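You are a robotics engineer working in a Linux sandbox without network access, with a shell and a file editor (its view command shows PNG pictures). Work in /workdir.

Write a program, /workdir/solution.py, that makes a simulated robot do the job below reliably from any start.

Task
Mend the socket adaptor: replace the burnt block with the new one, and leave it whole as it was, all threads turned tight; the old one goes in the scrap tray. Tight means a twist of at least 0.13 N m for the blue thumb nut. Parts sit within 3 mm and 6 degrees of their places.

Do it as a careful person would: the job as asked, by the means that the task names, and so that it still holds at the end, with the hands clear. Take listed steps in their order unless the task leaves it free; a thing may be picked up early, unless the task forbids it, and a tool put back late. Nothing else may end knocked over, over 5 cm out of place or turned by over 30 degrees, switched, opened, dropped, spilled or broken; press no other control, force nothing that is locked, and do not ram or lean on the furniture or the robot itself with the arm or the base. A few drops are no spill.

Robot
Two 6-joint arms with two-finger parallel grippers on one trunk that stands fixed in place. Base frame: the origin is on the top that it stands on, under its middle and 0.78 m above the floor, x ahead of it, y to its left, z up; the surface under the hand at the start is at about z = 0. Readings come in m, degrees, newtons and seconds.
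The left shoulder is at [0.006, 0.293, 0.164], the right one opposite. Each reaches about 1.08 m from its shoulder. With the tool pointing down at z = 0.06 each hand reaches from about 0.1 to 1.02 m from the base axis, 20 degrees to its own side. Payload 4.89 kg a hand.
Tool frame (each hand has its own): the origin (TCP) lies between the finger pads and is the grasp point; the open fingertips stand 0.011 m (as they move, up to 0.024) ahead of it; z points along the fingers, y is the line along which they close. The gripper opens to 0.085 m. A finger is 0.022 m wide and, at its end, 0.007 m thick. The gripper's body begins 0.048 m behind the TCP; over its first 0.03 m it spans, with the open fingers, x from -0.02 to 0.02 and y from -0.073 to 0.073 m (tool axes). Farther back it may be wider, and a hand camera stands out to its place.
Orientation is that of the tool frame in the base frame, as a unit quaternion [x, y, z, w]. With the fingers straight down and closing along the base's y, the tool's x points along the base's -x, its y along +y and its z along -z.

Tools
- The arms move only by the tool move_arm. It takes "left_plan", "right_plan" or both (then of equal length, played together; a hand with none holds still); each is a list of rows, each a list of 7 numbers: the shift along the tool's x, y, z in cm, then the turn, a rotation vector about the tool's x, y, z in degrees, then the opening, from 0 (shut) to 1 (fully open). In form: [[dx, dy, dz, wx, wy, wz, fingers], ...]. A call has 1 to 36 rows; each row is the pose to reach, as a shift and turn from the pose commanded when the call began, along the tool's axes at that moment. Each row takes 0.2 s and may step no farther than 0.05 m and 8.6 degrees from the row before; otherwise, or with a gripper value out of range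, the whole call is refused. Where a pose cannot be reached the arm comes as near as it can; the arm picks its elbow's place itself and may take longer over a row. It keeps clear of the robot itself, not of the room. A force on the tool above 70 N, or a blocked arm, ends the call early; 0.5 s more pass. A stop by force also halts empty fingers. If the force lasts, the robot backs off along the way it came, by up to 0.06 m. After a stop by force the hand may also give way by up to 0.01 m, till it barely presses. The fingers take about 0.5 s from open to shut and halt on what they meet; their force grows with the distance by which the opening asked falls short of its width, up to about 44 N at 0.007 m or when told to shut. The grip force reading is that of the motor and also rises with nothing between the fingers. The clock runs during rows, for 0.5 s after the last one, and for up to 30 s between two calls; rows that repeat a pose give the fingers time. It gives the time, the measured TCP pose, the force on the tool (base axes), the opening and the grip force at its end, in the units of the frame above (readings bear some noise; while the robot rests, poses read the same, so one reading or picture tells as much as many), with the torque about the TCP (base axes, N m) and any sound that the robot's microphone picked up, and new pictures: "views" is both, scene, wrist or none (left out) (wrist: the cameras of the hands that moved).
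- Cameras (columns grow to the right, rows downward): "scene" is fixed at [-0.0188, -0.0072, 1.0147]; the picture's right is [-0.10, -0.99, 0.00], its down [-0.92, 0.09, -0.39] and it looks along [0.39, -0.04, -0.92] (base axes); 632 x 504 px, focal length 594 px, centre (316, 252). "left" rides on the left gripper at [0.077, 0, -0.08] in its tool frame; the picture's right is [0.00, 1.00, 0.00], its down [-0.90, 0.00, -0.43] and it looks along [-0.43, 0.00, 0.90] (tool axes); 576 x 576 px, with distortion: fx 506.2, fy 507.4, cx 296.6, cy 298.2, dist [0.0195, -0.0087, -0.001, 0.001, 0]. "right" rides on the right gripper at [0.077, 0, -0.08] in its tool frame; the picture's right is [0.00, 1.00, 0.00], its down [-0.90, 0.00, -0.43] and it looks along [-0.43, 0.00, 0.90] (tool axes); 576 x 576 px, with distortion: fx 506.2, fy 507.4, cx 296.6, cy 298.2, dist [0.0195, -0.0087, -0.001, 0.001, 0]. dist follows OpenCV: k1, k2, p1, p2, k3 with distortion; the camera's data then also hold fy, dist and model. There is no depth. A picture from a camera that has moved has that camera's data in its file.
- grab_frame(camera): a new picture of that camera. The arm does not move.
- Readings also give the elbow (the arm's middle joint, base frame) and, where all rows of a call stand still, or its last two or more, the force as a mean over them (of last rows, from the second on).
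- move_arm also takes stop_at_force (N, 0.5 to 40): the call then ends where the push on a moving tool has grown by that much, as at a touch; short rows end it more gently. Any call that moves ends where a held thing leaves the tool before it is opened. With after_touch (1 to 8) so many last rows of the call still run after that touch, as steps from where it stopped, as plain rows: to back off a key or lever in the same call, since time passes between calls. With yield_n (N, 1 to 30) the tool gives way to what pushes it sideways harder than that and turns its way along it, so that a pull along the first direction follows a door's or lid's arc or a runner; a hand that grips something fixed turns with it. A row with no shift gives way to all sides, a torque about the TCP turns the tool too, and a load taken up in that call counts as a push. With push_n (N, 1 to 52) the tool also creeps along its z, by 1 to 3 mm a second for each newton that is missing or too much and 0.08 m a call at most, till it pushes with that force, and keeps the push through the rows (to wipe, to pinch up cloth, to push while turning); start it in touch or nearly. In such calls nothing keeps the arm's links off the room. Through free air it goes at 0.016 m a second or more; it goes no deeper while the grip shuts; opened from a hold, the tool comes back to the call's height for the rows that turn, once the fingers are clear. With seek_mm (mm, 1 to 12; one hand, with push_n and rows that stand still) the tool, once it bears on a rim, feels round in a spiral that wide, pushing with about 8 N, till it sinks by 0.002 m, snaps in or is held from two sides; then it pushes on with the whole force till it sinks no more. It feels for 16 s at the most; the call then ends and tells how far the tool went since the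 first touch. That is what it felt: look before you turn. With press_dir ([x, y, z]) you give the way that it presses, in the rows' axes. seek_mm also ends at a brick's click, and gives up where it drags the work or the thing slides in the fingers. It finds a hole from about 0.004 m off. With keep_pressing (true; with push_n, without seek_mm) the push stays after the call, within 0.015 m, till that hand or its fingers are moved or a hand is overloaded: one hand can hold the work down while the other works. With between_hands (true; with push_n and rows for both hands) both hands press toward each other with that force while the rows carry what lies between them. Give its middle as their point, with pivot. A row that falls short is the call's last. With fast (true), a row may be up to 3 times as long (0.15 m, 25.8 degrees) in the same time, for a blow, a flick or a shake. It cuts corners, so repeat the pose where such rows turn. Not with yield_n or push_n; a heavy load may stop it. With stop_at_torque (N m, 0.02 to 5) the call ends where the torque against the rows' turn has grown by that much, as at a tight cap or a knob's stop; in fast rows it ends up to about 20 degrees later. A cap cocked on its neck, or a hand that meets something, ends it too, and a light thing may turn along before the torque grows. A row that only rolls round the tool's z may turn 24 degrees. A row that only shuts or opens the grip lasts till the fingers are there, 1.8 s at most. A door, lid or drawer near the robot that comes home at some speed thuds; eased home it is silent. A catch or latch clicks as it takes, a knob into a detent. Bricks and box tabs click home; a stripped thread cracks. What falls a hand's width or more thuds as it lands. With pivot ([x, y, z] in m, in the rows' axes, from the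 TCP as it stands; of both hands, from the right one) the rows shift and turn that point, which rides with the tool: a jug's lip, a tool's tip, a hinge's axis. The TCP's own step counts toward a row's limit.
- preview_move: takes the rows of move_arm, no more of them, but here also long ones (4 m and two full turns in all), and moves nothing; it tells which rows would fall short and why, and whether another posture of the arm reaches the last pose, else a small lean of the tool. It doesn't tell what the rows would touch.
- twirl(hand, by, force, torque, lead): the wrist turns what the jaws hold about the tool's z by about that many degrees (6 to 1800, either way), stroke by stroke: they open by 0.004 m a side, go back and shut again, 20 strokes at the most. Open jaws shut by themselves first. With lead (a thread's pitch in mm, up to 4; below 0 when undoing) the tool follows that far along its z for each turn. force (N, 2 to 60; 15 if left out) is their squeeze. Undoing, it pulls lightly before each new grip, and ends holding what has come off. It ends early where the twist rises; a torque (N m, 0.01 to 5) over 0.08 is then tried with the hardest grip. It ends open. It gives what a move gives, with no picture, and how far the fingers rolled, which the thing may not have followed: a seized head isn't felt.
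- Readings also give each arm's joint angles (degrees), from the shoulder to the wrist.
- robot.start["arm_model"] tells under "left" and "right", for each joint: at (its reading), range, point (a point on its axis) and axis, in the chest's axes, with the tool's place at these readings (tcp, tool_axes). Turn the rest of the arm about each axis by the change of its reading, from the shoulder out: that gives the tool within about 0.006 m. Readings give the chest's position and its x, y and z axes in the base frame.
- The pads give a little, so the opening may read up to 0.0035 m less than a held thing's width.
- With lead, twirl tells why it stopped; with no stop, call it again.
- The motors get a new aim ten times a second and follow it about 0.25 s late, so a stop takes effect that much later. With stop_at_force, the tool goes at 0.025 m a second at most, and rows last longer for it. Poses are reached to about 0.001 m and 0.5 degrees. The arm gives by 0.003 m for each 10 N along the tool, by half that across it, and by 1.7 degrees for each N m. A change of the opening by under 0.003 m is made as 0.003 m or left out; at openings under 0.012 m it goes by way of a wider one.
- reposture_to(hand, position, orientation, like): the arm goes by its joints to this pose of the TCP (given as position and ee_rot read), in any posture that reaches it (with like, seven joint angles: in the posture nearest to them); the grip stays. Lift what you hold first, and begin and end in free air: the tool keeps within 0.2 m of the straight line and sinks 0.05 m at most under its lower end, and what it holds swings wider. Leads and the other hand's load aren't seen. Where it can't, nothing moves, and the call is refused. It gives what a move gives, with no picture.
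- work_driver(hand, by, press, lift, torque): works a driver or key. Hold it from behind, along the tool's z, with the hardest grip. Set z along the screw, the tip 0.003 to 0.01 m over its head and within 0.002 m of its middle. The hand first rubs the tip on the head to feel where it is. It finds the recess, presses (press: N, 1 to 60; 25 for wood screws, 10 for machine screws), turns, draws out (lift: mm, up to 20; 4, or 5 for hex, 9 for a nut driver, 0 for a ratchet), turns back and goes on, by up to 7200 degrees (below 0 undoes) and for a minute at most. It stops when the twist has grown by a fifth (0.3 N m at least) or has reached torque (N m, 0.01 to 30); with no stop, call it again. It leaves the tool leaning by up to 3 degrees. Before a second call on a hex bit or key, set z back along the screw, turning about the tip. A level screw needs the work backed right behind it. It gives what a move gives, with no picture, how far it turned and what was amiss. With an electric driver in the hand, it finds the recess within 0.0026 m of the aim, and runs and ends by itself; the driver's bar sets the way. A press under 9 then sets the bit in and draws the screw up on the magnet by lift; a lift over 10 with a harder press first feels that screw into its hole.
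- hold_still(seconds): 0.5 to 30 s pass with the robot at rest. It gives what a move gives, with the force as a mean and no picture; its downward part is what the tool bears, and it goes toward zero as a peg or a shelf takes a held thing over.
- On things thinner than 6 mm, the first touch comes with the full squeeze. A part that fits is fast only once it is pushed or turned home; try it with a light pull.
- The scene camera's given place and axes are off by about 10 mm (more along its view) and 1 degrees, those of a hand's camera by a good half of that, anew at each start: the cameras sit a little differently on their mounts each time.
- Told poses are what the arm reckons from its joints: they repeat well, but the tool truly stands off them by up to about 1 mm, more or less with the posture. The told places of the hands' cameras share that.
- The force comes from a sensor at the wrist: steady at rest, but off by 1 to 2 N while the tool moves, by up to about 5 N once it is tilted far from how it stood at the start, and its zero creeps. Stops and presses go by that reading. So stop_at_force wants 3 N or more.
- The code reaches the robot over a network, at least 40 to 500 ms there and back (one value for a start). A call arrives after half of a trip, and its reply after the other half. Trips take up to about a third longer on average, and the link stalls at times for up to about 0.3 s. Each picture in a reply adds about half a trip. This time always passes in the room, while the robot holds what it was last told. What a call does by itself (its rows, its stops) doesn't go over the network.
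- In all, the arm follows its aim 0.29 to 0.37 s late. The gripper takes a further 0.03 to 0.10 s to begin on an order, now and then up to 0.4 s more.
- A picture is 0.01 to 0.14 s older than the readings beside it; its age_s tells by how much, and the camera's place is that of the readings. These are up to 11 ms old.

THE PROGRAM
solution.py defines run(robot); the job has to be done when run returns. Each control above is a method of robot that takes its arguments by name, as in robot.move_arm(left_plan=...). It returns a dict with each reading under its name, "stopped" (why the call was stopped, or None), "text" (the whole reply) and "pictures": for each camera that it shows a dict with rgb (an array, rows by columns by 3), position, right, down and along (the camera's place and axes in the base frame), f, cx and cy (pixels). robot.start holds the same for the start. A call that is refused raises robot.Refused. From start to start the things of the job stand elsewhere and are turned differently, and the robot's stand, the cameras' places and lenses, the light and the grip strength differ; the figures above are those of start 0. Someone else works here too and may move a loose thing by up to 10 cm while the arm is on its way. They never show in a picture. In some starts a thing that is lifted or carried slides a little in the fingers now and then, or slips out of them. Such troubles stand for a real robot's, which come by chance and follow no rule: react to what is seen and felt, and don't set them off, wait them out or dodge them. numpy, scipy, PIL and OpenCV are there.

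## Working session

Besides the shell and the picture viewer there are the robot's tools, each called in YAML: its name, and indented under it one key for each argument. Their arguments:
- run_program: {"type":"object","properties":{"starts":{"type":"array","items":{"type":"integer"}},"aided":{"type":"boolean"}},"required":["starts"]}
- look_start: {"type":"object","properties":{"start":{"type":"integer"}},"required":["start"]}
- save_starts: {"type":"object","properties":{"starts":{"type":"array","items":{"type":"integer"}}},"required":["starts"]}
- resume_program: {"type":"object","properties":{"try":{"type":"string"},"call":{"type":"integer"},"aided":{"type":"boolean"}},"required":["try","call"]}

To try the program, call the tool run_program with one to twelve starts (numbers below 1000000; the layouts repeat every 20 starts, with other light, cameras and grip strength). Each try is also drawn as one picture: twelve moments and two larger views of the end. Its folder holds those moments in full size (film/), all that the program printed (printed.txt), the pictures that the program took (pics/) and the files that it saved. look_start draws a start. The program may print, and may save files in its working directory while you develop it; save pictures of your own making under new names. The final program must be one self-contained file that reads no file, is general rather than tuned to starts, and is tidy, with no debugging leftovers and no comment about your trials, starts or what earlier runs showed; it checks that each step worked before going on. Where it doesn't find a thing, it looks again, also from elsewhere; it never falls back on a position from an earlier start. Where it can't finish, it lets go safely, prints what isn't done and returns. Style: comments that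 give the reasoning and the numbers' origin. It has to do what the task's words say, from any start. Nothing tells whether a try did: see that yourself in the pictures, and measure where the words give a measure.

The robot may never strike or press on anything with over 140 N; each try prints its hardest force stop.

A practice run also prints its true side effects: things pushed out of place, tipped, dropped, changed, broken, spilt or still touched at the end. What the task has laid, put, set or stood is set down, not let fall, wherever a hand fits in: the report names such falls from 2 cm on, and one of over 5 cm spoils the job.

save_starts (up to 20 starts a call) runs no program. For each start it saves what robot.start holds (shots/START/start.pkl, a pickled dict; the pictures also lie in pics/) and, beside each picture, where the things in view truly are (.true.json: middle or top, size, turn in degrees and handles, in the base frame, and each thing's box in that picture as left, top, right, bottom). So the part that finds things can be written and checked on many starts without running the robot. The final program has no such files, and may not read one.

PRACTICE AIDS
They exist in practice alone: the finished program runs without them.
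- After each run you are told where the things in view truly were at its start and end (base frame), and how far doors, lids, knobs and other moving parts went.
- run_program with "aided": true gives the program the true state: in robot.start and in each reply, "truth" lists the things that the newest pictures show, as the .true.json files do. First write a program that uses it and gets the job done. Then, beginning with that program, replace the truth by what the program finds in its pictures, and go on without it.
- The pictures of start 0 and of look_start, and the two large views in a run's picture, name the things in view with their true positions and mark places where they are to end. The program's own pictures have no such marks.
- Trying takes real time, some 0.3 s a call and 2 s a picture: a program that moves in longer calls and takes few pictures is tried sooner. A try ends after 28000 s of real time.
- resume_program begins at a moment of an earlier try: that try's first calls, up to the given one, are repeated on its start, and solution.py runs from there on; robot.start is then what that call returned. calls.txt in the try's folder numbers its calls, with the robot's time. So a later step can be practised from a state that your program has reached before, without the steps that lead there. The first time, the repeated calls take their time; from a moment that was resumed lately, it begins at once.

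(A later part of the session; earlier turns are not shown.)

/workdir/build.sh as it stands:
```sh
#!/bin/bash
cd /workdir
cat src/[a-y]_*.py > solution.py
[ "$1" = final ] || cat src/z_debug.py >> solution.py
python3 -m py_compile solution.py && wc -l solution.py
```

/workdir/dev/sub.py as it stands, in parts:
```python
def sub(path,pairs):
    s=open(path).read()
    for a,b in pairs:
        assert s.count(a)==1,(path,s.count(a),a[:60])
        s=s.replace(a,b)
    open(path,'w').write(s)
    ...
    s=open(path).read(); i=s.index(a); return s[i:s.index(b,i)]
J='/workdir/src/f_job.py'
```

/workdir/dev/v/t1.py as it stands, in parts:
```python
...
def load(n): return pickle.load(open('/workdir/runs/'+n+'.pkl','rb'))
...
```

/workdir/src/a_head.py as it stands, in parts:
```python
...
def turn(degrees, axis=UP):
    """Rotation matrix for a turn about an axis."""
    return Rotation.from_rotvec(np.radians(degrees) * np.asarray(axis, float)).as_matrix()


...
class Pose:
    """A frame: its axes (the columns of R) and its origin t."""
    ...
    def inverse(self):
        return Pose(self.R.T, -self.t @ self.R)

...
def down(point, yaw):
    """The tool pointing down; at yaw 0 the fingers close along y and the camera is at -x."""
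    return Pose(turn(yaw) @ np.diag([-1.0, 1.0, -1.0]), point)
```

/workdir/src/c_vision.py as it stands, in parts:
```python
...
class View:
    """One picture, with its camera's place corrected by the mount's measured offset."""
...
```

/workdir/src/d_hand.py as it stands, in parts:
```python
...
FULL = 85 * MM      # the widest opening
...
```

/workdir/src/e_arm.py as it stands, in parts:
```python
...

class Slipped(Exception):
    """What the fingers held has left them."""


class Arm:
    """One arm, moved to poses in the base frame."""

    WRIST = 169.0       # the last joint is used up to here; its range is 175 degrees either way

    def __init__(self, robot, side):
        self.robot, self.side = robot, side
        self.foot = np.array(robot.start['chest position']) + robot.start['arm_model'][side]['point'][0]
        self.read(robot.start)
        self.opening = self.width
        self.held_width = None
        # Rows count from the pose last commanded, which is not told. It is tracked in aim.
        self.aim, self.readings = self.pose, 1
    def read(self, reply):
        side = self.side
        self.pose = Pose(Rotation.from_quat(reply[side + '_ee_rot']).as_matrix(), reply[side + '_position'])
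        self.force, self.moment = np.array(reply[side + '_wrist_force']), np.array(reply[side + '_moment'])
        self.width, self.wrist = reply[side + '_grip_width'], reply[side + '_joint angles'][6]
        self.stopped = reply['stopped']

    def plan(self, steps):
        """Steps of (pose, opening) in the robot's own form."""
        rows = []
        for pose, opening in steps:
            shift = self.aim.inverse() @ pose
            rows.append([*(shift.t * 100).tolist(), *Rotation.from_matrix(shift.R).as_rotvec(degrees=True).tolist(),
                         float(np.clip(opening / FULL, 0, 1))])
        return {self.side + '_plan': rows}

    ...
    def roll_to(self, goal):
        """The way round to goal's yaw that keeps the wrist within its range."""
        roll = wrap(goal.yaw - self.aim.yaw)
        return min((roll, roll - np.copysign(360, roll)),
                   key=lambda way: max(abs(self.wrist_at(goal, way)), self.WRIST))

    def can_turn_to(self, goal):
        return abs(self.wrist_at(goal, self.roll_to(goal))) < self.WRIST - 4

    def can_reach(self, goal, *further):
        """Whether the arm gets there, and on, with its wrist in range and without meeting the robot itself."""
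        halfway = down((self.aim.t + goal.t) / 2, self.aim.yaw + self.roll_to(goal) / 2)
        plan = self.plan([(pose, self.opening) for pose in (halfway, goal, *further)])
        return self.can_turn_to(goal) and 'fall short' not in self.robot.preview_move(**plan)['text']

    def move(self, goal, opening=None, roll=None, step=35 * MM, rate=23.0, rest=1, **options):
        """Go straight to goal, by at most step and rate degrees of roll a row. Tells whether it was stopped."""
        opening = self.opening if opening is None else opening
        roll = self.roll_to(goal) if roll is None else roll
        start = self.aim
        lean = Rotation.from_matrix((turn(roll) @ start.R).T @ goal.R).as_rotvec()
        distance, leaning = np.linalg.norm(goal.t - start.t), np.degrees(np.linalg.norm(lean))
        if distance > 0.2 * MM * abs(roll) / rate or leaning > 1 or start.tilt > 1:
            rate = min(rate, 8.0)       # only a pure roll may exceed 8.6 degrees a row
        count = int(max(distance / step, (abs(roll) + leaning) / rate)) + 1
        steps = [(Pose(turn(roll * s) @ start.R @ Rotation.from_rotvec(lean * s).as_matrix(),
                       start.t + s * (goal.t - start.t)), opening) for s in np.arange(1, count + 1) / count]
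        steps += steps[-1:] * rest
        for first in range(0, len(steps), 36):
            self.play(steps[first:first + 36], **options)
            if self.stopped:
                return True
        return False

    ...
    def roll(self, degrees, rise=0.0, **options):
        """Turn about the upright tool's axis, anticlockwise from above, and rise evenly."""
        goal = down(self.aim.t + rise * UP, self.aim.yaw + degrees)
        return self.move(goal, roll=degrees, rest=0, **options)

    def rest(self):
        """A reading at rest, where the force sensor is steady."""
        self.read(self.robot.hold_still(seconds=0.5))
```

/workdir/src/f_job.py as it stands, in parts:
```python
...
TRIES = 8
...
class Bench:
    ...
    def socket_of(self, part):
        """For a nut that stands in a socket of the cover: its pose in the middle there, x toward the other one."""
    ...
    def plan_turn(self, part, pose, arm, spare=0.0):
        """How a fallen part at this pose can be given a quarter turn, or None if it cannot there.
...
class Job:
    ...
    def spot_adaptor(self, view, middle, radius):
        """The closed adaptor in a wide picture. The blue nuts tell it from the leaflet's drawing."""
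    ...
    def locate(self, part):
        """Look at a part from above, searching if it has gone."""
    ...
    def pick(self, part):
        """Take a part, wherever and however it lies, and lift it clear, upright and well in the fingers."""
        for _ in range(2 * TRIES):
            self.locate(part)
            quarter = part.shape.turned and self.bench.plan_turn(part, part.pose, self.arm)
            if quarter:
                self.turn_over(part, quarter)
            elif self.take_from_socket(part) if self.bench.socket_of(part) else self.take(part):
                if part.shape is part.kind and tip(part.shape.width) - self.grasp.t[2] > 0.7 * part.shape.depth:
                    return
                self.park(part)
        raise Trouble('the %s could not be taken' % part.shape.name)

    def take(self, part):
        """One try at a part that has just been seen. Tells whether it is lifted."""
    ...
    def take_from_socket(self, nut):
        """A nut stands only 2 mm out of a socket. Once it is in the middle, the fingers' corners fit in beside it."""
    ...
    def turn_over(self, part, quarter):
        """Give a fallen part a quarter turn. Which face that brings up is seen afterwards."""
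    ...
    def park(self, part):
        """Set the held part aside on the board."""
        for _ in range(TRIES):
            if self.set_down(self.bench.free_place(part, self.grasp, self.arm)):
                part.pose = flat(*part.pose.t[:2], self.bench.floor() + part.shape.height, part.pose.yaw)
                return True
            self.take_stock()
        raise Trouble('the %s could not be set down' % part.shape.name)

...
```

```bash
cd /workdir && grep -n '>>\|!!\|??' runs/023_start133/log.txt | tail -60 | cut -c1-220; python3 - <<'E'
import pickle,glob
s=pickle.load(open(sorted(glob.glob('/workdir/shots/*/start.pkl'))[0],'rb'))
for k,v in s['arm_model']['right'].items(): print(k,v)
E
```

```text
717:   >> find COVER_END -> [[455.2, 144.9, 143.8] y-90.7 t1.1 s0.70 v1.00]  
718:   >> near <COVER_END [455.1, 145.1, 143.8] y-90.7 t0.0> -> True  
720:   >> hold <COVER_END [455.1, 145.1, 143.8] y-90.7 t0.0> -> None grasp [0.2, 0.0, 3.1] y-0.0 t0.0 
722:   >> take <COVER_END [455.1, 145.1, 143.8] y-90.7 t0.0> -> True  
723:   >> plan_turn <COVER_END [455.1, 145.1, 143.8] y-90.7 t0.0> -> Quarter [455.2, 159.9, 139.9] y-90.0 t35.0 [455.2, 86.7, 36.1] y-90.0 t55.0  
724:   >> free_place <COVER_END [455.1, 145.1, 143.8] y-90.7 t0.0> -> [455.2, 149.8, 144.4] y-0.0 t0.0  (2.5s)
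727:   >> find COVER_END -> []  
728:   >> check_grasp  -> False grasp [0.2, 0.0, 3.1] y-0.0 t0.0 
732:   >> set_down  -> True  
733:   >> plan_grip <COVER_END [455.6, 149.5, 144.4] y-0.2 t0.0> -> Grip [455.6, 149.5, 147.2] y-0.2 t0.0 op45 room70.0  
736:   >> find COVER_END -> [[455.4, 149.8, 144.7] y-0.1 t2.8 s0.93 v1.00]  
737:   >> near <COVER_END [455.1, 149.8, 144.3] y-0.1 t0.0> -> True  
738:   >> locate <COVER_END [455.1, 149.8, 144.3] y-0.1 t0.0> -> None  
739:   >> plan_turn <COVER_END [455.1, 149.8, 144.3] y-0.1 t0.0> -> Quarter [455.1, 160.0, 139.9] y-90.1 t35.0 [455.0, 86.8, 36.1] y-90.1 t55.0  
744:   >> lean_in  -> True  
745:   >> hold <COVER_END [455.1, 149.8, 144.3] y-0.1 t0.0> -> None grasp [-10.8, 0.0, 2.3] y-90.0 t35.0 
752:   >> turn_over <COVER [455.1, 149.8, 42.4] y-90.1 t0.0> -> None  
753:   >> plan_grip <COVER [455.1, 149.8, 42.4] y-90.1 t0.0> -> Grip [455.1, 149.8, 41.0] y-90.1 t0.0 op70 room11.4  
756:   >> find COVER -> []  
757:   >> find COVER_BACK -> [[455.5, 149.8, 42.3] y-90.4 t0.2 s0.99 v1.00]  
758:   >> find COVER_SIDE -> []  
759:   >> near <COVER_BACK [455.5, 149.8, 42.3] y-90.4 t0.0> -> True  
760:   >> locate <COVER_BACK [455.5, 149.8, 42.3] y-90.4 t0.0> -> None  
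761:   ?? preview right hand would fall short: row 3, 4 (row 3: joint 3 at its end (1 is at the shoulder); short by 0.02 m and 15.0 degrees; another posture of the arm 
762:   >> plan_turn <COVER_BACK [455.5, 149.8, 42.3] y-90.4 t0.0> -> Quarter [456.0, 211.0, 37.9] y-90.4 t35.0 [455.5, 137.8, 138.1] y-90.4 t55.0  
767:   >> lean_in  -> True  
768:   >> hold <COVER_BACK [455.5, 149.8, 42.3] y-90.4 t0.0> -> None grasp [-52.6, 0.0, 31.5] y0.0 t35.0 
775:   >> turn_over <COVER_END [455.5, 149.8, 144.4] y-0.4 t0.0> -> None  
776:   >> plan_grip <COVER_END [455.5, 149.8, 144.4] y-0.4 t0.0> -> Grip [455.5, 149.8, 147.2] y-0.4 t0.0 op45 room70.0  
779:   >> find COVER_END -> [[454.2, 150.4, 144.5] y-0.7 t2.7 s0.91 v1.00]  
780:   >> find COVER -> []  
781:   >> find COVER_BACK -> []  
782:   >> find COVER_SIDE -> []  
783:   >> near <COVER_END [454.0, 150.4, 144.1] y-0.5 t0.0> -> True  
784:   >> locate <COVER_END [454.0, 150.4, 144.1] y-0.5 t0.0> -> None  
785:   >> plan_turn <COVER_END [454.0, 150.4, 144.1] y-0.5 t0.0> -> Quarter [454.1, 160.6, 139.9] y-90.5 t35.0 [453.5, 87.4, 36.1] y-90.5 t55.0  
790:   >> lean_in  -> True  
791:   >> hold <COVER_END [454.0, 150.4, 144.1] y-0.5 t0.0> -> None grasp [-10.7, 0.0, 2.4] y-90.0 t35.0 
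798:   >> turn_over <COVER [454.0, 150.4, 42.4] y-90.5 t0.0> -> None  
799:   >> plan_grip <COVER [454.0, 150.4, 42.4] y-90.5 t0.0> -> Grip [454.0, 150.4, 41.0] y-90.5 t0.0 op70 room11.4  
802:   >> find COVER -> [[454.0, 151.0, 42.5] y-90.5 t0.1 s1.00 v1.00]  
803:   >> find COVER_BACK -> []  
804:   >> find COVER_SIDE -> []  
805:   >> near <COVER [454.0, 151.0, 42.5] y-90.5 t0.0> -> True  
806:   >> locate <COVER [454.0, 151.0, 42.5] y-90.5 t0.0> -> None  
807:   >> plan_grip <COVER [454.0, 151.0, 42.5] y-90.5 t0.0> -> Grip [454.0, 151.0, 41.1] y-90.5 t0.0 op70 room11.5  
811:   >> find COVER -> [[454.0, 150.9, 42.5] y-90.6 t0.2 s0.94 v0.71]  
812:   >> find COVER_BACK -> []  
813:   >> near <COVER [454.0, 150.9, 42.5] y-90.6 t0.0> -> True  
815:   >> hold <COVER [454.0, 150.9, 42.5] y-90.6 t0.0> -> None grasp [-0.6, 0.0, -0.9] y-0.0 t0.0 
817:   >> take <COVER [454.0, 150.9, 42.5] y-90.6 t0.0> -> True  
818:   >> pick <COVER [454.0, 150.9, 42.5] y-90.6 t0.0> -> None  
819:   >> free_place <COVER [454.0, 150.9, 42.5] y-90.6 t0.0> -> [465.2, 149.8, 42.4] y-90.0 t0.0  
822:   >> find COVER -> [[465.3, 149.6, 158.4] y-90.1 t0.2 s0.91 v0.74, [465.3, 149.6, 158.2] y-90.2 t0.4 s0.67 v0.75]  
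823:   >> check_grasp  -> True grasp [-0.5, -0.1, -1.0] y-0.2 t0.1 
827:   >> set_down  -> True  
828:   >> plan_grip <COVER [465.1, 150.2, 42.4] y-90.1 t0.0> -> Grip [465.1, 150.2, 41.0] y-90.1 t0.0 op70 room14.2  
831:   >> find COVER -> [[465.2, 150.2, 42.5] y-90.1 t0.1 s1.00 v1.00]  
832:   >> near <COVER [465.2, 150.2, 42.5] y-90.1 t0.0> -> True  
833:   >> locate <COVER [465.2, 150.2, 42.5] y-90.1 t0.0> -> None  
at [-11.09, -1.67, 0.0, 95.31, 93.7, 90.14, -11.18]
range [[-170.0, 170.0], [-95.0, 112.0], [0.0, 0.0], [2.0, 164.0], [-66.0, 273.0], [-170.0, 170.0], [-175.0, 175.0]]
point [[0.06, -0.42, 0.0], [0.0865, -0.2846, 0.0], [0.0865, -0.2846, 0.0], [0.0492, -0.4107, 0.4249], [0.4331, -0.486, 0.4], [0.4575, -0.3614, 0.4], [0.5557, -0.3809, 0.3001]]
axis [[0.0, 0.0, 1.0], [0.1923, 0.9813, 0.0], [0.0, 0.0, 0.0], [0.1923, 0.9813, 0.0], [-0.1923, -0.9813, 0.0], [-0.9813, 0.1923, -0.0011], [0.0006, -0.0027, -1.0]]
slides [False, False, False, False, False, False, False]
tcp [0.5558, -0.3812, 0.1581]
tool_axes [[-1.0, -0.0016, -0.0006], [-0.0016, 1.0, -0.0027], [0.0006, -0.0027, -1.0]]
```

```bash
cd /workdir && grep -n 'joint 6' runs/023_start133/log.txt | head -8 | cut -c1-260; grep -n 'free_place\|!!' runs/023_start133/log.txt | head -30 | cut -c1-200; cat runs/023_start133/printed.txt
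```

```text
326:   ?? preview right hand would fall short: row 2, 3, 4 (row 2: joint 6 at its end (1 is at the shoulder); short by 0.008 m and 55.0 degrees; another posture of the 
354:   ?? preview right hand would fall short: row 3, 4 (row 3: joint 6 at its end (1 is at the shoulder); short by 0.013 m and 46.0 degrees; another posture of the arm
382:   ?? preview right hand would fall short: row 2, 3, 4 (row 2: joint 6 at its end (1 is at the shoulder); short by 0.008 m and 55.0 degrees; another posture of the 
394:   ?? preview right hand would fall short: row 2, 3, 4 (row 2: joint 6 at its end (1 is at the shoulder); short by 0.008 m and 55.0 degrees; another posture of the 
395:   ?? preview right hand would fall short: row 2, 3, 4 (row 2: joint 6 at its end (1 is at the shoulder); short by 0.006 m and 54.0 degrees; another posture of the 
396:   ?? preview right hand would fall short: row 2, 3, 4 (row 2: joint 6 at its end (1 is at the shoulder); short by 0.006 m and 53.0 degrees; another posture of the 
397:   ?? preview right hand would fall short: row 2, 3, 4 (row 2: joint 6 at its end (1 is at the shoulder); short by 0.005 m and 52.0 degrees; another posture of the 
398:   ?? preview right hand would fall short: row 2, 3, 4 (row 2: joint 6 at its end (1 is at the shoulder); short by 0.005 m and 52.0 degrees; another posture of the 
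124:   >> free_place <NUT [336.2, 119.5, 98.4] y-0.0 t0.0> -> [225.0, -20.0, 21.4] y90.0 t0.0  (1.9s)
143:   >> free_place <NUT [336.2, 119.5, 98.4] y-0.0 t0.0> -> [215.1, 40.0, 21.4] y-0.0 t0.0  (2.1s)
177:   >> free_place <NUT [227.5, 38.7, 21.4] y-0.0 t0.0> -> [215.1, 40.0, 21.4] y-0.0 t0.0  (1.8s)
258:   >> free_place <NUT [334.7, 196.2, 116.9] y90.0 t0.0> -> [225.0, -50.0, 21.4] y180.0 t0.0  
284:   >> free_place <COVER [335.4, 140.3, 96.5] y90.3 t0.0> -> [465.2, 139.8, 42.4] y90.0 t0.0  
311:   >> free_place <FAKE [465.9, 139.7, 42.4] y89.8 t0.0> -> [455.2, 139.8, 42.4] y90.0 t0.0  (2.6s)
339:   >> free_place <FAKE [455.1, 139.4, 42.4] y89.9 t0.0> -> [455.2, 139.8, 42.4] y90.0 t0.0  (2.4s)
367:   >> free_place <FAKE [455.2, 140.1, 42.5] y89.9 t0.0> -> [455.2, 139.8, 42.4] y90.0 t0.0  (2.5s)
500:   !! free_place Trouble('there is no free place for the cover')
607:   !! free_place Trouble('there is no free place for the cover')
650:   >> free_place <FAKE [453.7, 140.6, 146.1] y-90.2 t0.0> -> [455.2, 139.8, 144.4] y-0.0 t0.0  (2.6s)
724:   >> free_place <COVER_END [455.1, 145.1, 143.8] y-90.7 t0.0> -> [455.2, 149.8, 144.4] y-0.0 t0.0  (2.5s)
819:   >> free_place <COVER [454.0, 150.9, 42.5] y-90.6 t0.0> -> [465.2, 149.8, 42.4] y-90.0 t0.0  
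well off [ 1.7 -1.3  0. ]
recovered NUT [335, 196, 102] t0; [215, 40, 15] t0; call 108
TROUBLE cover Trouble('there is no free place for the cover') call 215
  turn FAKE -> COVER_END call 230
  turn FAKE -> COVER_SIDE call 254
  turn COVER_SIDE -> COVER_END call 266
  turn COVER_END -> COVER call 290
  turn COVER_BACK -> COVER_END call 302
  turn COVER_END -> COVER call 314
recovered COVER [465, 150, 26] t0; call 328
calls 329 clock 723.4 wall 1591 began 03:49:33
```

```bash
cd /workdir && sed -n 296,360p runs/023_start133/log.txt | cut -c1-330
```

```text
   >> find FAKE -> [[466.1, 139.4, 42.3] y89.8 t0.1 s1.00 v1.00]  
   >> near <FAKE [466.1, 139.5, 42.2] y89.8 t0.0> -> True  
   >> locate <FAKE [466.1, 139.5, 42.2] y89.8 t0.0> -> None  
   >> plan_turn <FAKE [466.1, 139.5, 42.2] y89.8 t0.0> -> None  
   >> plan_grip <FAKE [466.1, 139.5, 42.2] y89.8 t0.0> -> Grip [466.1, 139.5, 40.8] y89.8 t0.0 op70 room13.2  
175 342s [740] move 2  [466.3, 139.8, 148.3] y89.7 t0.1 w70.3 F [-0.2, -0.2, -0.7] Mz -0.01 j7 -46.9  
176 347s [747] move 22 {'stop_at_force': 4.0} [466.3, 139.0, 40.9] y90.2 t0.1 w70.3 F [-0.1, -0.6, -0.2] Mz -0.01 j7 -47.4  
177 PIC newblo[315, -45, 20] y-90 t0; adacov[466, 139, 26] y-90 t0; thunut[226, -50, 15] y4 t0; thunut[215, 40, 15] y25 t0; adabas[335, 140, 60] y-90 t0; scrtra[420, -45, 23] y-90 t0;
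   >> find FAKE -> [[465.9, 139.6, 42.4] y89.8 t0.2 s0.94 v0.71]  
   >> near <FAKE [465.9, 139.7, 42.4] y89.8 t0.0> -> True  
178 349s [755] move 1  [466.3, 139.0, 41.1] y90.2 t0.2 w58.1 F [-0.1, -0.2, -0.1] Mz 0.0 j7 -47.4  
   >> hold <FAKE [465.9, 139.7, 42.4] y89.8 t0.0> -> None grasp [-0.7, 0.0, -1.3] y-0.0 t0.0 
179 351s [762] move 6  [465.6, 139.4, 157.2] y90.2 t0.0 w58.1 F [0.3, -0.2, -0.9] Mz -0.02 j7 -47.4  
   >> take <FAKE [465.9, 139.7, 42.4] y89.8 t0.0> -> True  
   >> plan_turn <FAKE [465.9, 139.7, 42.4] y89.8 t0.0> -> Quarter [455.2, 76.7, 36.1] y-90.0 t55.0 [455.2, 149.9, 139.9] y-90.0 t35.0  
   >> free_place <FAKE [465.9, 139.7, 42.4] y89.8 t0.0> -> [455.2, 139.8, 42.4] y90.0 t0.0  (2.6s)
180 355s [775] move 2  [455.3, 139.2, 157.6] y90.2 t0.2 w58.1 F [0.4, -0.4, -0.9] Mz 0.0 j7 -46.8  
181 PIC newblo[315, -45, 20] y-90 t0; guapla[335, 140, 79] y-89 t0; adacov[455, 139, 142] y-90 t0; thunut[226, -50, 15] y4 t0; thunut[215, 40, 15] y25 t0; burblo[335, 140, 64] y-89 t0; adabas[335, 140, 60] y-90 t0; scrtra[420, -45, 23] y-90 t0;
   >> find FAKE -> [[455.3, 139.4, 158.5] y89.8 t0.0 s0.88 v0.74]  
   >> check_grasp  -> True grasp [-0.2, -0.0, -0.9] y0.3 t0.2 
182 361s [796] move 27 {'stop_at_force': 3.0} [455.1, 138.8, 41.2] y90.2 t0.2 w58.1 F [0.4, -0.3, 0.2] Mz -0.03 j7 -46.8 STOP row 26 touch 
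183 362s [799] move 1  [455.0, 138.8, 41.1] y90.2 t0.2 w70.3 F [0.0, -0.4, -0.3] Mz -0.01 j7 -46.8  
184 364s [802] move 6  [454.8, 138.9, 148.8] y90.2 t0.3 w70.3 F [0.6, -0.3, -0.6] Mz -0.02 j7 -46.7  
   >> set_down  -> True  
   >> plan_grip <FAKE [455.1, 139.0, 42.4] y89.8 t0.0> -> Grip [455.1, 139.0, 41.0] y89.8 t0.0 op70 room11.4  
185 366s [803] move 2  [455.1, 140.1, 149.7] y90.2 t0.3 w70.3 F [0.1, -0.3, -1.2] Mz -0.01 j7 -46.6  
186 PIC newblo[315, -45, 20] y-90 t0; guapla[335, 140, 79] y-89 t0; adacov[455, 139, 26] y-90 t0; thunut[226, -50, 15] y4 t0; thunut[215, 40, 15] y25 t0; burblo[335, 140, 64] y-89 t0; adabas[335, 140, 60] y-90 t0; scrtra[420, -45, 23] y-90 t0;
   >> find FAKE -> [[455.1, 139.0, 42.6] y89.9 t0.1 s1.00 v1.00]  
   >> near <FAKE [455.1, 139.0, 42.6] y89.9 t0.0> -> True  
   >> locate <FAKE [455.1, 139.0, 42.6] y89.9 t0.0> -> None  
   ?? preview right hand would fall short: row 2, 3, 4 (row 2: joint 6 at its end (1 is at the shoulder); short by 0.008 m and 55.0 degrees; another posture of the 
   >> plan_turn <FAKE [455.1, 139.0, 42.6] y89.9 t0.0> -> None  
   >> plan_grip <FAKE [455.1, 139.0, 42.6] y89.9 t0.0> -> Grip [455.1, 139.0, 41.2] y89.9 t0.0 op70 room11.6  
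187 368s [808] move 2  [454.6, 139.2, 148.5] y89.8 t0.3 w70.3 F [0.5, -0.4, -0.1] Mz -0.02 j7 -46.3  
188 373s [815] move 22 {'stop_at_force': 4.0} [455.3, 139.3, 41.2] y89.8 t0.3 w70.3 F [0.2, 0.1, 1.0] Mz -0.02 j7 -46.3  
189 PIC newblo[315, -45, 20] y-90 t0; adacov[455, 139, 26] y-90 t0; thunut[226, -50, 15] y4 t0; thunut[215, 40, 15] y25 t0; adabas[335, 140, 60] y-90 t0; scrtra[420, -45, 23] y-90 t0;
   >> find FAKE -> [[455.1, 139.4, 42.4] y89.9 t0.1 s0.95 v0.71]  
   >> near <FAKE [455.1, 139.4, 42.4] y89.9 t0.0> -> True  
190 375s [822] move 1  [455.2, 139.6, 41.7] y89.7 t0.2 w58.1 F [0.5, -0.8, 0.1] Mz -0.04 j7 -46.2  
   >> hold <FAKE [455.1, 139.4, 42.4] y89.9 t0.0> -> None grasp [0.2, 0.0, -0.7] y-0.0 t0.0 
191 377s [829] move 6  [454.9, 139.0, 157.9] y89.8 t0.2 w58.1 F [0.2, -0.9, -1.3] Mz -0.01 j7 -46.2  
   >> take <FAKE [455.1, 139.4, 42.4] y89.9 t0.0> -> True  
   >> plan_turn <FAKE [455.1, 139.4, 42.4] y89.9 t0.0> -> Quarter [455.2, 76.7, 36.1] y-90.0 t55.0 [455.2, 149.9, 139.9] y-90.0 t35.0  
   >> free_place <FAKE [455.1, 139.4, 42.4] y89.9 t0.0> -> [455.2, 139.8, 42.4] y90.0 t0.0  (2.4s)
192 381s [841] move 2  [455.0, 140.1, 157.6] y89.8 t0.1 w58.1 F [0.1, -0.6, -1.0] Mz -0.02 j7 -46.2  
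193 PIC newblo[315, -45, 20] y-90 t0; guapla[335, 140, 79] y-89 t0; adacov[455, 140, 142] y-90 t0; thunut[226, -50, 15] y4 t0; thunut[215, 40, 15] y25 t0; burblo[335, 140, 64] y-89 t0; adabas[335, 140, 60] y-90 t0; scrtra[420, -45, 23] y-90 t0;
   >> find FAKE -> [[455.2, 140.2, 158.6] y89.9 t0.4 s0.87 v0.74]  
   >> check_grasp  -> True grasp [-0.1, -0.2, -1.1] y-0.1 t0.1 
194 387s [860] move 27 {'stop_at_force': 3.0} [455.2, 140.5, 41.7] y89.8 t0.3 w58.1 F [-0.1, 0.0, 0.3] Mz 0.01 j7 -46.2 STOP row 26 touch 
195 388s [863] move 1  [455.2, 140.5, 41.6] y89.8 t0.1 w70.3 F [-0.3, 0.0, 0.4] Mz -0.01 j7 -46.2  
196 390s [865] move 6  [455.1, 139.0, 149.5] y89.8 t0.1 w70.3 F [0.4, -0.8, -1.2] Mz -0.01 j7 -46.3  
   >> set_down  -> True  
   >> plan_grip <FAKE [455.4, 140.6, 42.4] y89.9 t0.0> -> Grip [455.4, 140.6, 41.0] y89.9 t0.0 op70 room11.4  
197 391s [867] move 2  [455.4, 140.2, 149.0] y89.8 t0.1 w70.3 F [0.2, -0.5, -0.6] Mz -0.01 j7 -46.2  
198 PIC newblo[315, -45, 20] y-90 t0; guapla[335, 140, 79] y-89 t0; adacov[455, 140, 26] y-90 t0; thunut[226, -50, 15] y4 t0; thunut[215, 40, 15] y25 t0; burblo[335, 140, 64] y-89 t0; adabas[335, 140, 60] y-90 t0; scrtra[420, -45, 23] y-90 t0;
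   >> find FAKE -> [[455.2, 139.9, 42.4] y89.9 t0.1 s1.00 v1.00]  
   >> near <FAKE [455.2, 139.9, 42.3] y89.9 t0.0> -> True  
   >> locate <FAKE [455.2, 139.9, 42.3] y89.9 t0.0> -> None  
   ?? preview right hand would fall short: row 3, 4 (row 3: joint 6 at its end (1 is at the shoulder); short by 0.013 m and 46.0 degrees; another posture of the arm
   >> plan_turn <FAKE [455.2, 139.9, 42.3] y89.9 t0.0> -> None  
   >> plan_grip <FAKE [455.2, 139.9, 42.3] y89.9 t0.0> -> Grip [455.2, 139.9, 40.9] y89.9 t0.0 op70 room11.3  
199 393s [871] move 2  [455.4, 140.2, 149.0] y89.8 t0.1 w70.3 F [0.1, -0.4, -0.3] Mz -0.01 j7 -46.2  
200 398s [878] move 22 {'stop_at_force': 4.0} [455.7, 140.1, 41.1] y89.8 t0.1 w70.3 F [0.2, -0.1, -0.4] Mz -0.01 j7 -46.2  
201 PIC newblo[315, -45, 20] y-90 t0; adacov[455, 140, 26] y-90 t0; thunut[226, -50, 15] y4 t0; thunut[215, 40, 15] y25 t0; adabas[335, 140, 60] y-90 t0; scrtra[420, -45, 23] y-90 t0;
   >> find FAKE -> [[455.2, 140.1, 42.5] y89.9 t0.1 s0.94 v0.71]  
```

```bash
cd /workdir && cat > solution.py <<'E'
def run(robot):
    def p(*turns):
        rows=[[0,0,0,*t,1] for t in turns]
        try: print(turns, robot.preview_move(right_plan=rows)['text'][:200])
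        except robot.Refused as e: print(turns,'REFUSED',e)
    print(robot.start['right_joint angles'])
    j=robot.start['right_joint angles'][6]
    z=lambda *a:[(0,0,x) for x in a]
    s=1 if j<0 else -1
    p(*z(s*90,s*181))
    p(*z(s*90,-s*179))
    p(*z(s*90,s*170,-s*179))
    p(*z(s*90,s*176,-s*179))
    p(*z(s*181))
    p(*z(-s*179))
    p(*z(s*90,s*179))
E
```

```text
(no output)
```

run_program:
  starts: [0]

```text
start 0: the program ran to its end; ended at 1 s after 7 calls; force stops 0; side effects: none; picture: runs/024_start0/film.png
truly, at the start (base frame, m): new block middle [0.265, -0.195, 0.02], turned -90.0 degrees; socket adaptor cover middle [0.285, -0.01, 0.079], turned -90.0 degrees; blue thumb nut middle [0.285, 0.046, 0.102], turned -90.0 degrees; blue thumb nut middle [0.285, -0.066, 0.102], turned -90.0 degrees; scrap tray top [0.37, -0.195, 0.013], turned -90.0 degrees; spray head middle [0.574, -0.465, 0.111], turned 152.0 degrees; spray nozzle middle [0.618, -0.488, 0.199], turned to 90.0 degrees (shut 0.0, open 90.0); heat dial middle [0.624, -0.264, 0.101], turned to 0.0 degrees (shut 0.0, open 270.0); red iron middle [0.642, -0.221, 0.129], turned 150.0 degrees; purple spray bottle middle [0.571, -0.464, 0.081], turned 152.0 degrees; leaflet middle [0.58, 0.1, 0.133], turned -90.0 degrees; socket adaptor base middle [0.285, -0.01, 0.06], turned -90.0 degrees; scrap tray middle [0.37, -0.195, 0.023], turned -90.0 degrees; socket repair board middle [0.295, -0.07, 0.028], turned -90.0 degrees; folded brown cloth middle [0.377, -0.725, 0.119], its own corners [[0.243, -0.614, 0.117], [0.245, -0.62, 0.119], [0.249, -0.621, 0.121], [0.256, -0.617, 0.122]], 27% lying open; folded blue jersey middle [0.355, -0.698, 0.093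], turned -91.0 degrees
truly, at the end (base frame, m): new block middle [0.265, -0.195, 0.02], turned -90.0 degrees; socket adaptor cover middle [0.285, -0.01, 0.079], turned -90.0 degrees; blue thumb nut middle [0.285, 0.046, 0.102], turned -90.0 degrees; blue thumb nut middle [0.285, -0.066, 0.102], turned -90.0 degrees; scrap tray top [0.37, -0.195, 0.013], turned -90.0 degrees; spray head middle [0.574, -0.465, 0.111], turned 152.0 degrees; spray nozzle middle [0.618, -0.488, 0.199], turned to 90.0 degrees (shut 0.0, open 90.0); heat dial middle [0.624, -0.264, 0.101], turned to 0.0 degrees (shut 0.0, open 270.0); red iron middle [0.642, -0.221, 0.129], turned 150.0 degrees; purple spray bottle middle [0.571, -0.464, 0.081], turned 152.0 degrees; leaflet middle [0.58, 0.1, 0.133], turned -90.0 degrees; socket adaptor base middle [0.285, -0.01, 0.06], turned -90.0 degrees; scrap tray middle [0.37, -0.195, 0.023], turned -90.0 degrees; socket repair board middle [0.295, -0.07, 0.028], turned -90.0 degrees; folded brown cloth middle [0.377, -0.725, 0.119], its own corners [[0.243, -0.614, 0.117], [0.245, -0.62, 0.119], [0.249, -0.621, 0.121], [0.256, -0.617, 0.122]], 27% lying open; folded blue jersey middle [0.355, -0.698, 0.093], turned -91.0 degrees
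truly, parts that move: spray nozzle turns from 0 (shut) to 90 (open) degrees: 90 at the start, 90 to 90 on the way, 90 at the end; heat dial turns from 0 (shut) to 270 (open) degrees: 0 at the start, 0 to 0 on the way, 0 at the end
[-11.1, -1.7, 0.0, 95.3, 93.7, 90.1, -11.2]
((0, 0, 90), (0, 0, 181)) every row is in reach
((0, 0, 90), (0, 0, -179)) right hand would fall short: row 2 (row 2: joint 6 at its end (1 is at the shoulder); short by 0.002 m and 14.0 degrees; another posture of the arm reaches the last pose)
((0, 0, 90), (0, 0, 170), (0, 0, -179)) right hand would fall short: row 3 (row 3: joint 6 at its end (1 is at the shoulder); short by 0.001 m and 15.0 degrees; another posture of the arm reaches the last pose)
((0, 0, 90), (0, 0, 176), (0, 0, -179)) right hand would fall short: row 3 (row 3: joint 6 at its end (1 is at the shoulder); short by 0.002 m and 14.0 degrees; another posture of the arm reaches the last pose)
((0, 0, 181),) every row is in reach
((0, 0, -179),) right hand would fall short: row 1 (row 1: joint 6 at its end (1 is at the shoulder); short by 0.001 m and 15.0 degrees; another posture of the arm reaches the last pose)
((0, 0, 90), (0, 0, 179)) every row is in reach
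```

```bash
cd /workdir && cat runs/0{19,20,21,22,23}*/log.txt | grep '?? preview' | sed -E 's/.*fall short: (row [0-9, ]+) \(row [0-9]+: ([^;(]*).*/\1 | \2/' | sort | uniq -c | sort -rn | head -40
```

```text
    238 row 2 | joint 6 at its end 
    140 row 2, 3, 4 | joint 6 at its end 
     35 row 3, 4 | joint 3 at its end 
     14 row 3 | the arm would meet the robot's body
     14 row 3 | joint 3 at its end 
     12 row 3, 4 | the arm would meet the robot's body
      5 row 2 | the arm would meet the robot's body
      4 row 3, 4 | the arm would meet the other arm
      4 row 2, 3, 4 | the arm would meet the other arm
      2 row 3, 4 | joint 6 at its end 
```

```bash
cd /workdir && cat dev/sub.py && python3 - <<'E'
exec(open('/workdir/dev/sub.py').read())
sub('src/e_arm.py',[
('''class Slipped(Exception):
    """What the fingers held has left them."""

''','''class Slipped(Exception):
    """What the fingers held has left them."""


def lean_between(start, goal, roll):
    """What is left of the turn from start to goal after a roll about the upright, as a rotation vector."""
    return Rotation.from_matrix((turn(roll) @ start.R).T @ goal.R).as_rotvec()


def path(start, goal, roll, count):
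    """Poses in even steps along the straight way from start to goal."""
    lean = lean_between(start, goal, roll)
    return [Pose(turn(roll * s) @ start.R @ Rotation.from_rotvec(lean * s).as_matrix(), start.t + s * (goal.t - start.t))
            for s in np.arange(1, count + 1) / count]

'''),
('''        rows = []
        for pose, opening in steps:
            shift = self.aim.inverse() @ pose
            rows.append([*(shift.t * 100).tolist(), *Rotation.from_matrix(shift.R).as_rotvec(degrees=True).tolist(),
                         float(np.clip(opening / FULL, 0, 1))])
''','''        rows, turned = [], np.zeros(3)
        for pose, opening in steps:
            shift = self.aim.inverse() @ pose
            # Past half a turn the rotation vector goes on growing, so that the way round stays plain.
            short = Rotation.from_matrix(shift.R).as_rotvec(degrees=True)
            long = short * (1 - 360 / (np.linalg.norm(short) + 1e-9))
            turned = long if np.linalg.norm(long - turned) < np.linalg.norm(short - turned) else short
            rows.append([*(shift.t * 100).tolist(), *turned.tolist(), float(np.clip(opening / FULL, 0, 1))])
'''),
('''        halfway = down((self.aim.t + goal.t) / 2, self.aim.yaw + self.roll_to(goal) / 2)
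        plan = self.plan([(pose, self.opening) for pose in (halfway, goal, *further)])
        return self.can_turn_to(goal) and 'fall short' not in self.robot.preview_move(**plan)['text']
''','''        poses = path(self.aim, goal, self.roll_to(goal), 3)
        for pose in further:
            poses += path(poses[-1], pose, 0.0, 5)
        plan = self.plan([(pose, self.opening) for pose in poses])
        return self.can_turn_to(goal) and 'fall short' not in self.robot.preview_move(**plan)['text']
'''),
('''        lean = Rotation.from_matrix((turn(roll) @ start.R).T @ goal.R).as_rotvec()
        distance, leaning = np.linalg.norm(goal.t - start.t), np.degrees(np.linalg.norm(lean))
''','''        distance, leaning = np.linalg.norm(goal.t - start.t), np.degrees(np.linalg.norm(lean_between(start, goal, roll)))
'''),
('''        steps = [(Pose(turn(roll * s) @ start.R @ Rotation.from_rotvec(lean * s).as_matrix(),
                       start.t + s * (goal.t - start.t)), opening) for s in np.arange(1, count + 1) / count]
''','''        steps = [(pose, opening) for pose in path(start, goal, roll, count)]
'''),
('''    def rest(self):''','''    def unwind(self):
        """Roll to the middle of the wrist's range: a lean can be previewed only after a roll of modest size."""
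        self.roll(self.wrist, free=True)

    def rest(self):'''),
])
sub('src/f_job.py',[
('''            self.locate(part)
            quarter = part.shape.turned and self.bench.plan_turn(part, part.pose, self.arm)
            if quarter:
                self.turn_over(part, quarter)
            elif self.take_from_socket(part) if self.bench.socket_of(part) else self.take(part):
''','''            self.locate(part)
            sunk = self.bench.socket_of(part)
            if sunk or part.shape.turned:
                self.arm.unwind()
            quarter = part.shape.turned and self.bench.plan_turn(part, part.pose, self.arm)
            if quarter:
                self.turn_over(part, quarter)
            elif self.take_from_socket(part) if sunk else self.take(part):
'''),
('''        """Set the held part aside on the board."""
        for _ in range(TRIES):
''','''        """Set the held part aside on the board."""
        for _ in range(TRIES):
            if part.shape.turned:
                self.arm.unwind()
'''),
])
E
grep -c '?? preview' runs/018*/log.txt
```

```text
def sub(path,pairs):
    s=open(path).read()
    for a,b in pairs:
        assert s.count(a)==1,(path,s.count(a),a[:60])
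        s=s.replace(a,b)
    open(path,'w').write(s)
def between(path,a,b):
    s=open(path).read(); i=s.index(a); return s[i:s.index(b,i)]
J='/workdir/src/f_job.py'
runs/018_start37/log.txt:1
runs/018_start38/log.txt:20
runs/018_start39/log.txt:20
runs/018_start40/log.txt:28
runs/018_start41/log.txt:17
runs/018_start42/log.txt:20
runs/018_start43/log.txt:20
runs/018_start44/log.txt:11
runs/018_start45/log.txt:12
runs/018_start46/log.txt:20
runs/018_start48/log.txt:20
runs/018_start53/log.txt:0
```

```bash
cd /workdir && ./build.sh final && cat dev/v/env.py | head -60; ls shots | tr '\n' ' '; ls shots/$(ls shots | head -1) shots/$(ls shots | head -1)/pics
```

```text
1518 solution.py
exec(open('/workdir/dev/v/model.py').read())
for f in ('e_arm','f_job'): exec(open(f'/workdir/src/{f}.py').read())
class FakeArm(Arm):
    def __init__(s,T,wrist=45): s.aim=s.pose=T; s.wrist=wrist-T.yaw; s.foot=np.array([0.006,-0.293,0.164])
def F(p): return None if p is None else '%s y%.1f t%.1f'%(np.round(p.t*1000,1).tolist(),p.yaw,p.tilt)
0 1 10 11 12 13 14 15 16 17 18 19 2 3 4 5 6 7 8 9 shots/0:
pics
start.pkl

shots/0/pics:
000_left.json
000_left.png
000_left.true.json
000_right.json
000_right.png
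000_right.true.json
000_scene.json
000_scene.png
000_scene.true.json
```

```bash
cd /workdir && cat > dev/v/spot.py <<'E'
import sys,pickle,json,glob,time
sys.path.insert(0,'/workdir')
from solution import *
for d in sorted(glob.glob('/workdir/shots/*'),key=lambda p:int(p.split('/')[-1])):
    s=pickle.load(open(d+'/start.pkl','rb'))
    tr=json.load(open(d+'/pics/000_scene.true.json'))
    tr=tr if isinstance(tr,list) else tr.get('things',tr)
    c=[t for t in tr if 'cover' in t['name']]
    t0=time.time()
    g=Job.spot_adaptor(None,View(s['pictures']['scene']),(0.4,0.0),0.45)
    print(d.split('/')[-1],None if g is None else np.round(g.t*1000).tolist(),c and c[0].get('centre'),'%.1fs'%(time.time()-t0))
E
python3 dev/v/spot.py
```

```text
0 [272.0, -0.0, 81.0] [0.285, -0.01, 0.079] 2.5s
1 [320.0, 34.0, 100.0] [0.335, 0.04, 0.079] 2.5s
2 [333.0, 38.0, 104.0] [0.335, 0.04, 0.079] 2.5s
3 [331.0, 42.0, 88.0] [0.335, 0.04, 0.079] 2.4s
4 [327.0, 108.0, 92.0] [0.335, 0.09, 0.079] 2.6s
5 [314.0, 88.0, 107.0] [0.335, 0.09, 0.079] 2.4s
6 [336.0, 30.0, 114.0] [0.335, 0.04, 0.079] 2.5s
7 [348.0, 27.0, 99.0] [0.335, 0.04, 0.079] 2.5s
8 [337.0, 0.0, 90.0] [0.335, -0.01, 0.079] 2.5s
9 [324.0, 41.0, 106.0] [0.335, 0.04, 0.079] 2.5s
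10 [312.0, 23.0, 115.0] [0.335, 0.04, 0.079] 2.5s
11 [337.0, 13.0, 99.0] [0.335, 0.04, 0.079] 2.5s
12 [316.0, 39.0, 90.0] [0.335, 0.04, 0.079] 2.5s
13 [329.0, 165.0, 91.0] [0.335, 0.14, 0.079] 2.6s
14 [331.0, 35.0, 89.0] [0.335, 0.04, 0.079] 2.6s
15 [346.0, 41.0, 95.0] [0.335, 0.04, 0.079] 2.5s
16 [357.0, 55.0, 86.0] [0.335, 0.04, 0.079] 2.6s
17 [363.0, 158.0, 80.0] [0.335, 0.14, 0.079] 2.5s
18 [320.0, 46.0, 107.0] [0.335, 0.04, 0.079] 2.6s
19 [332.0, 13.0, 99.0] [0.335, 0.04, 0.079] 2.6s
```

```bash
cd /workdir && ./build.sh
```

```text
1588 solution.py
```

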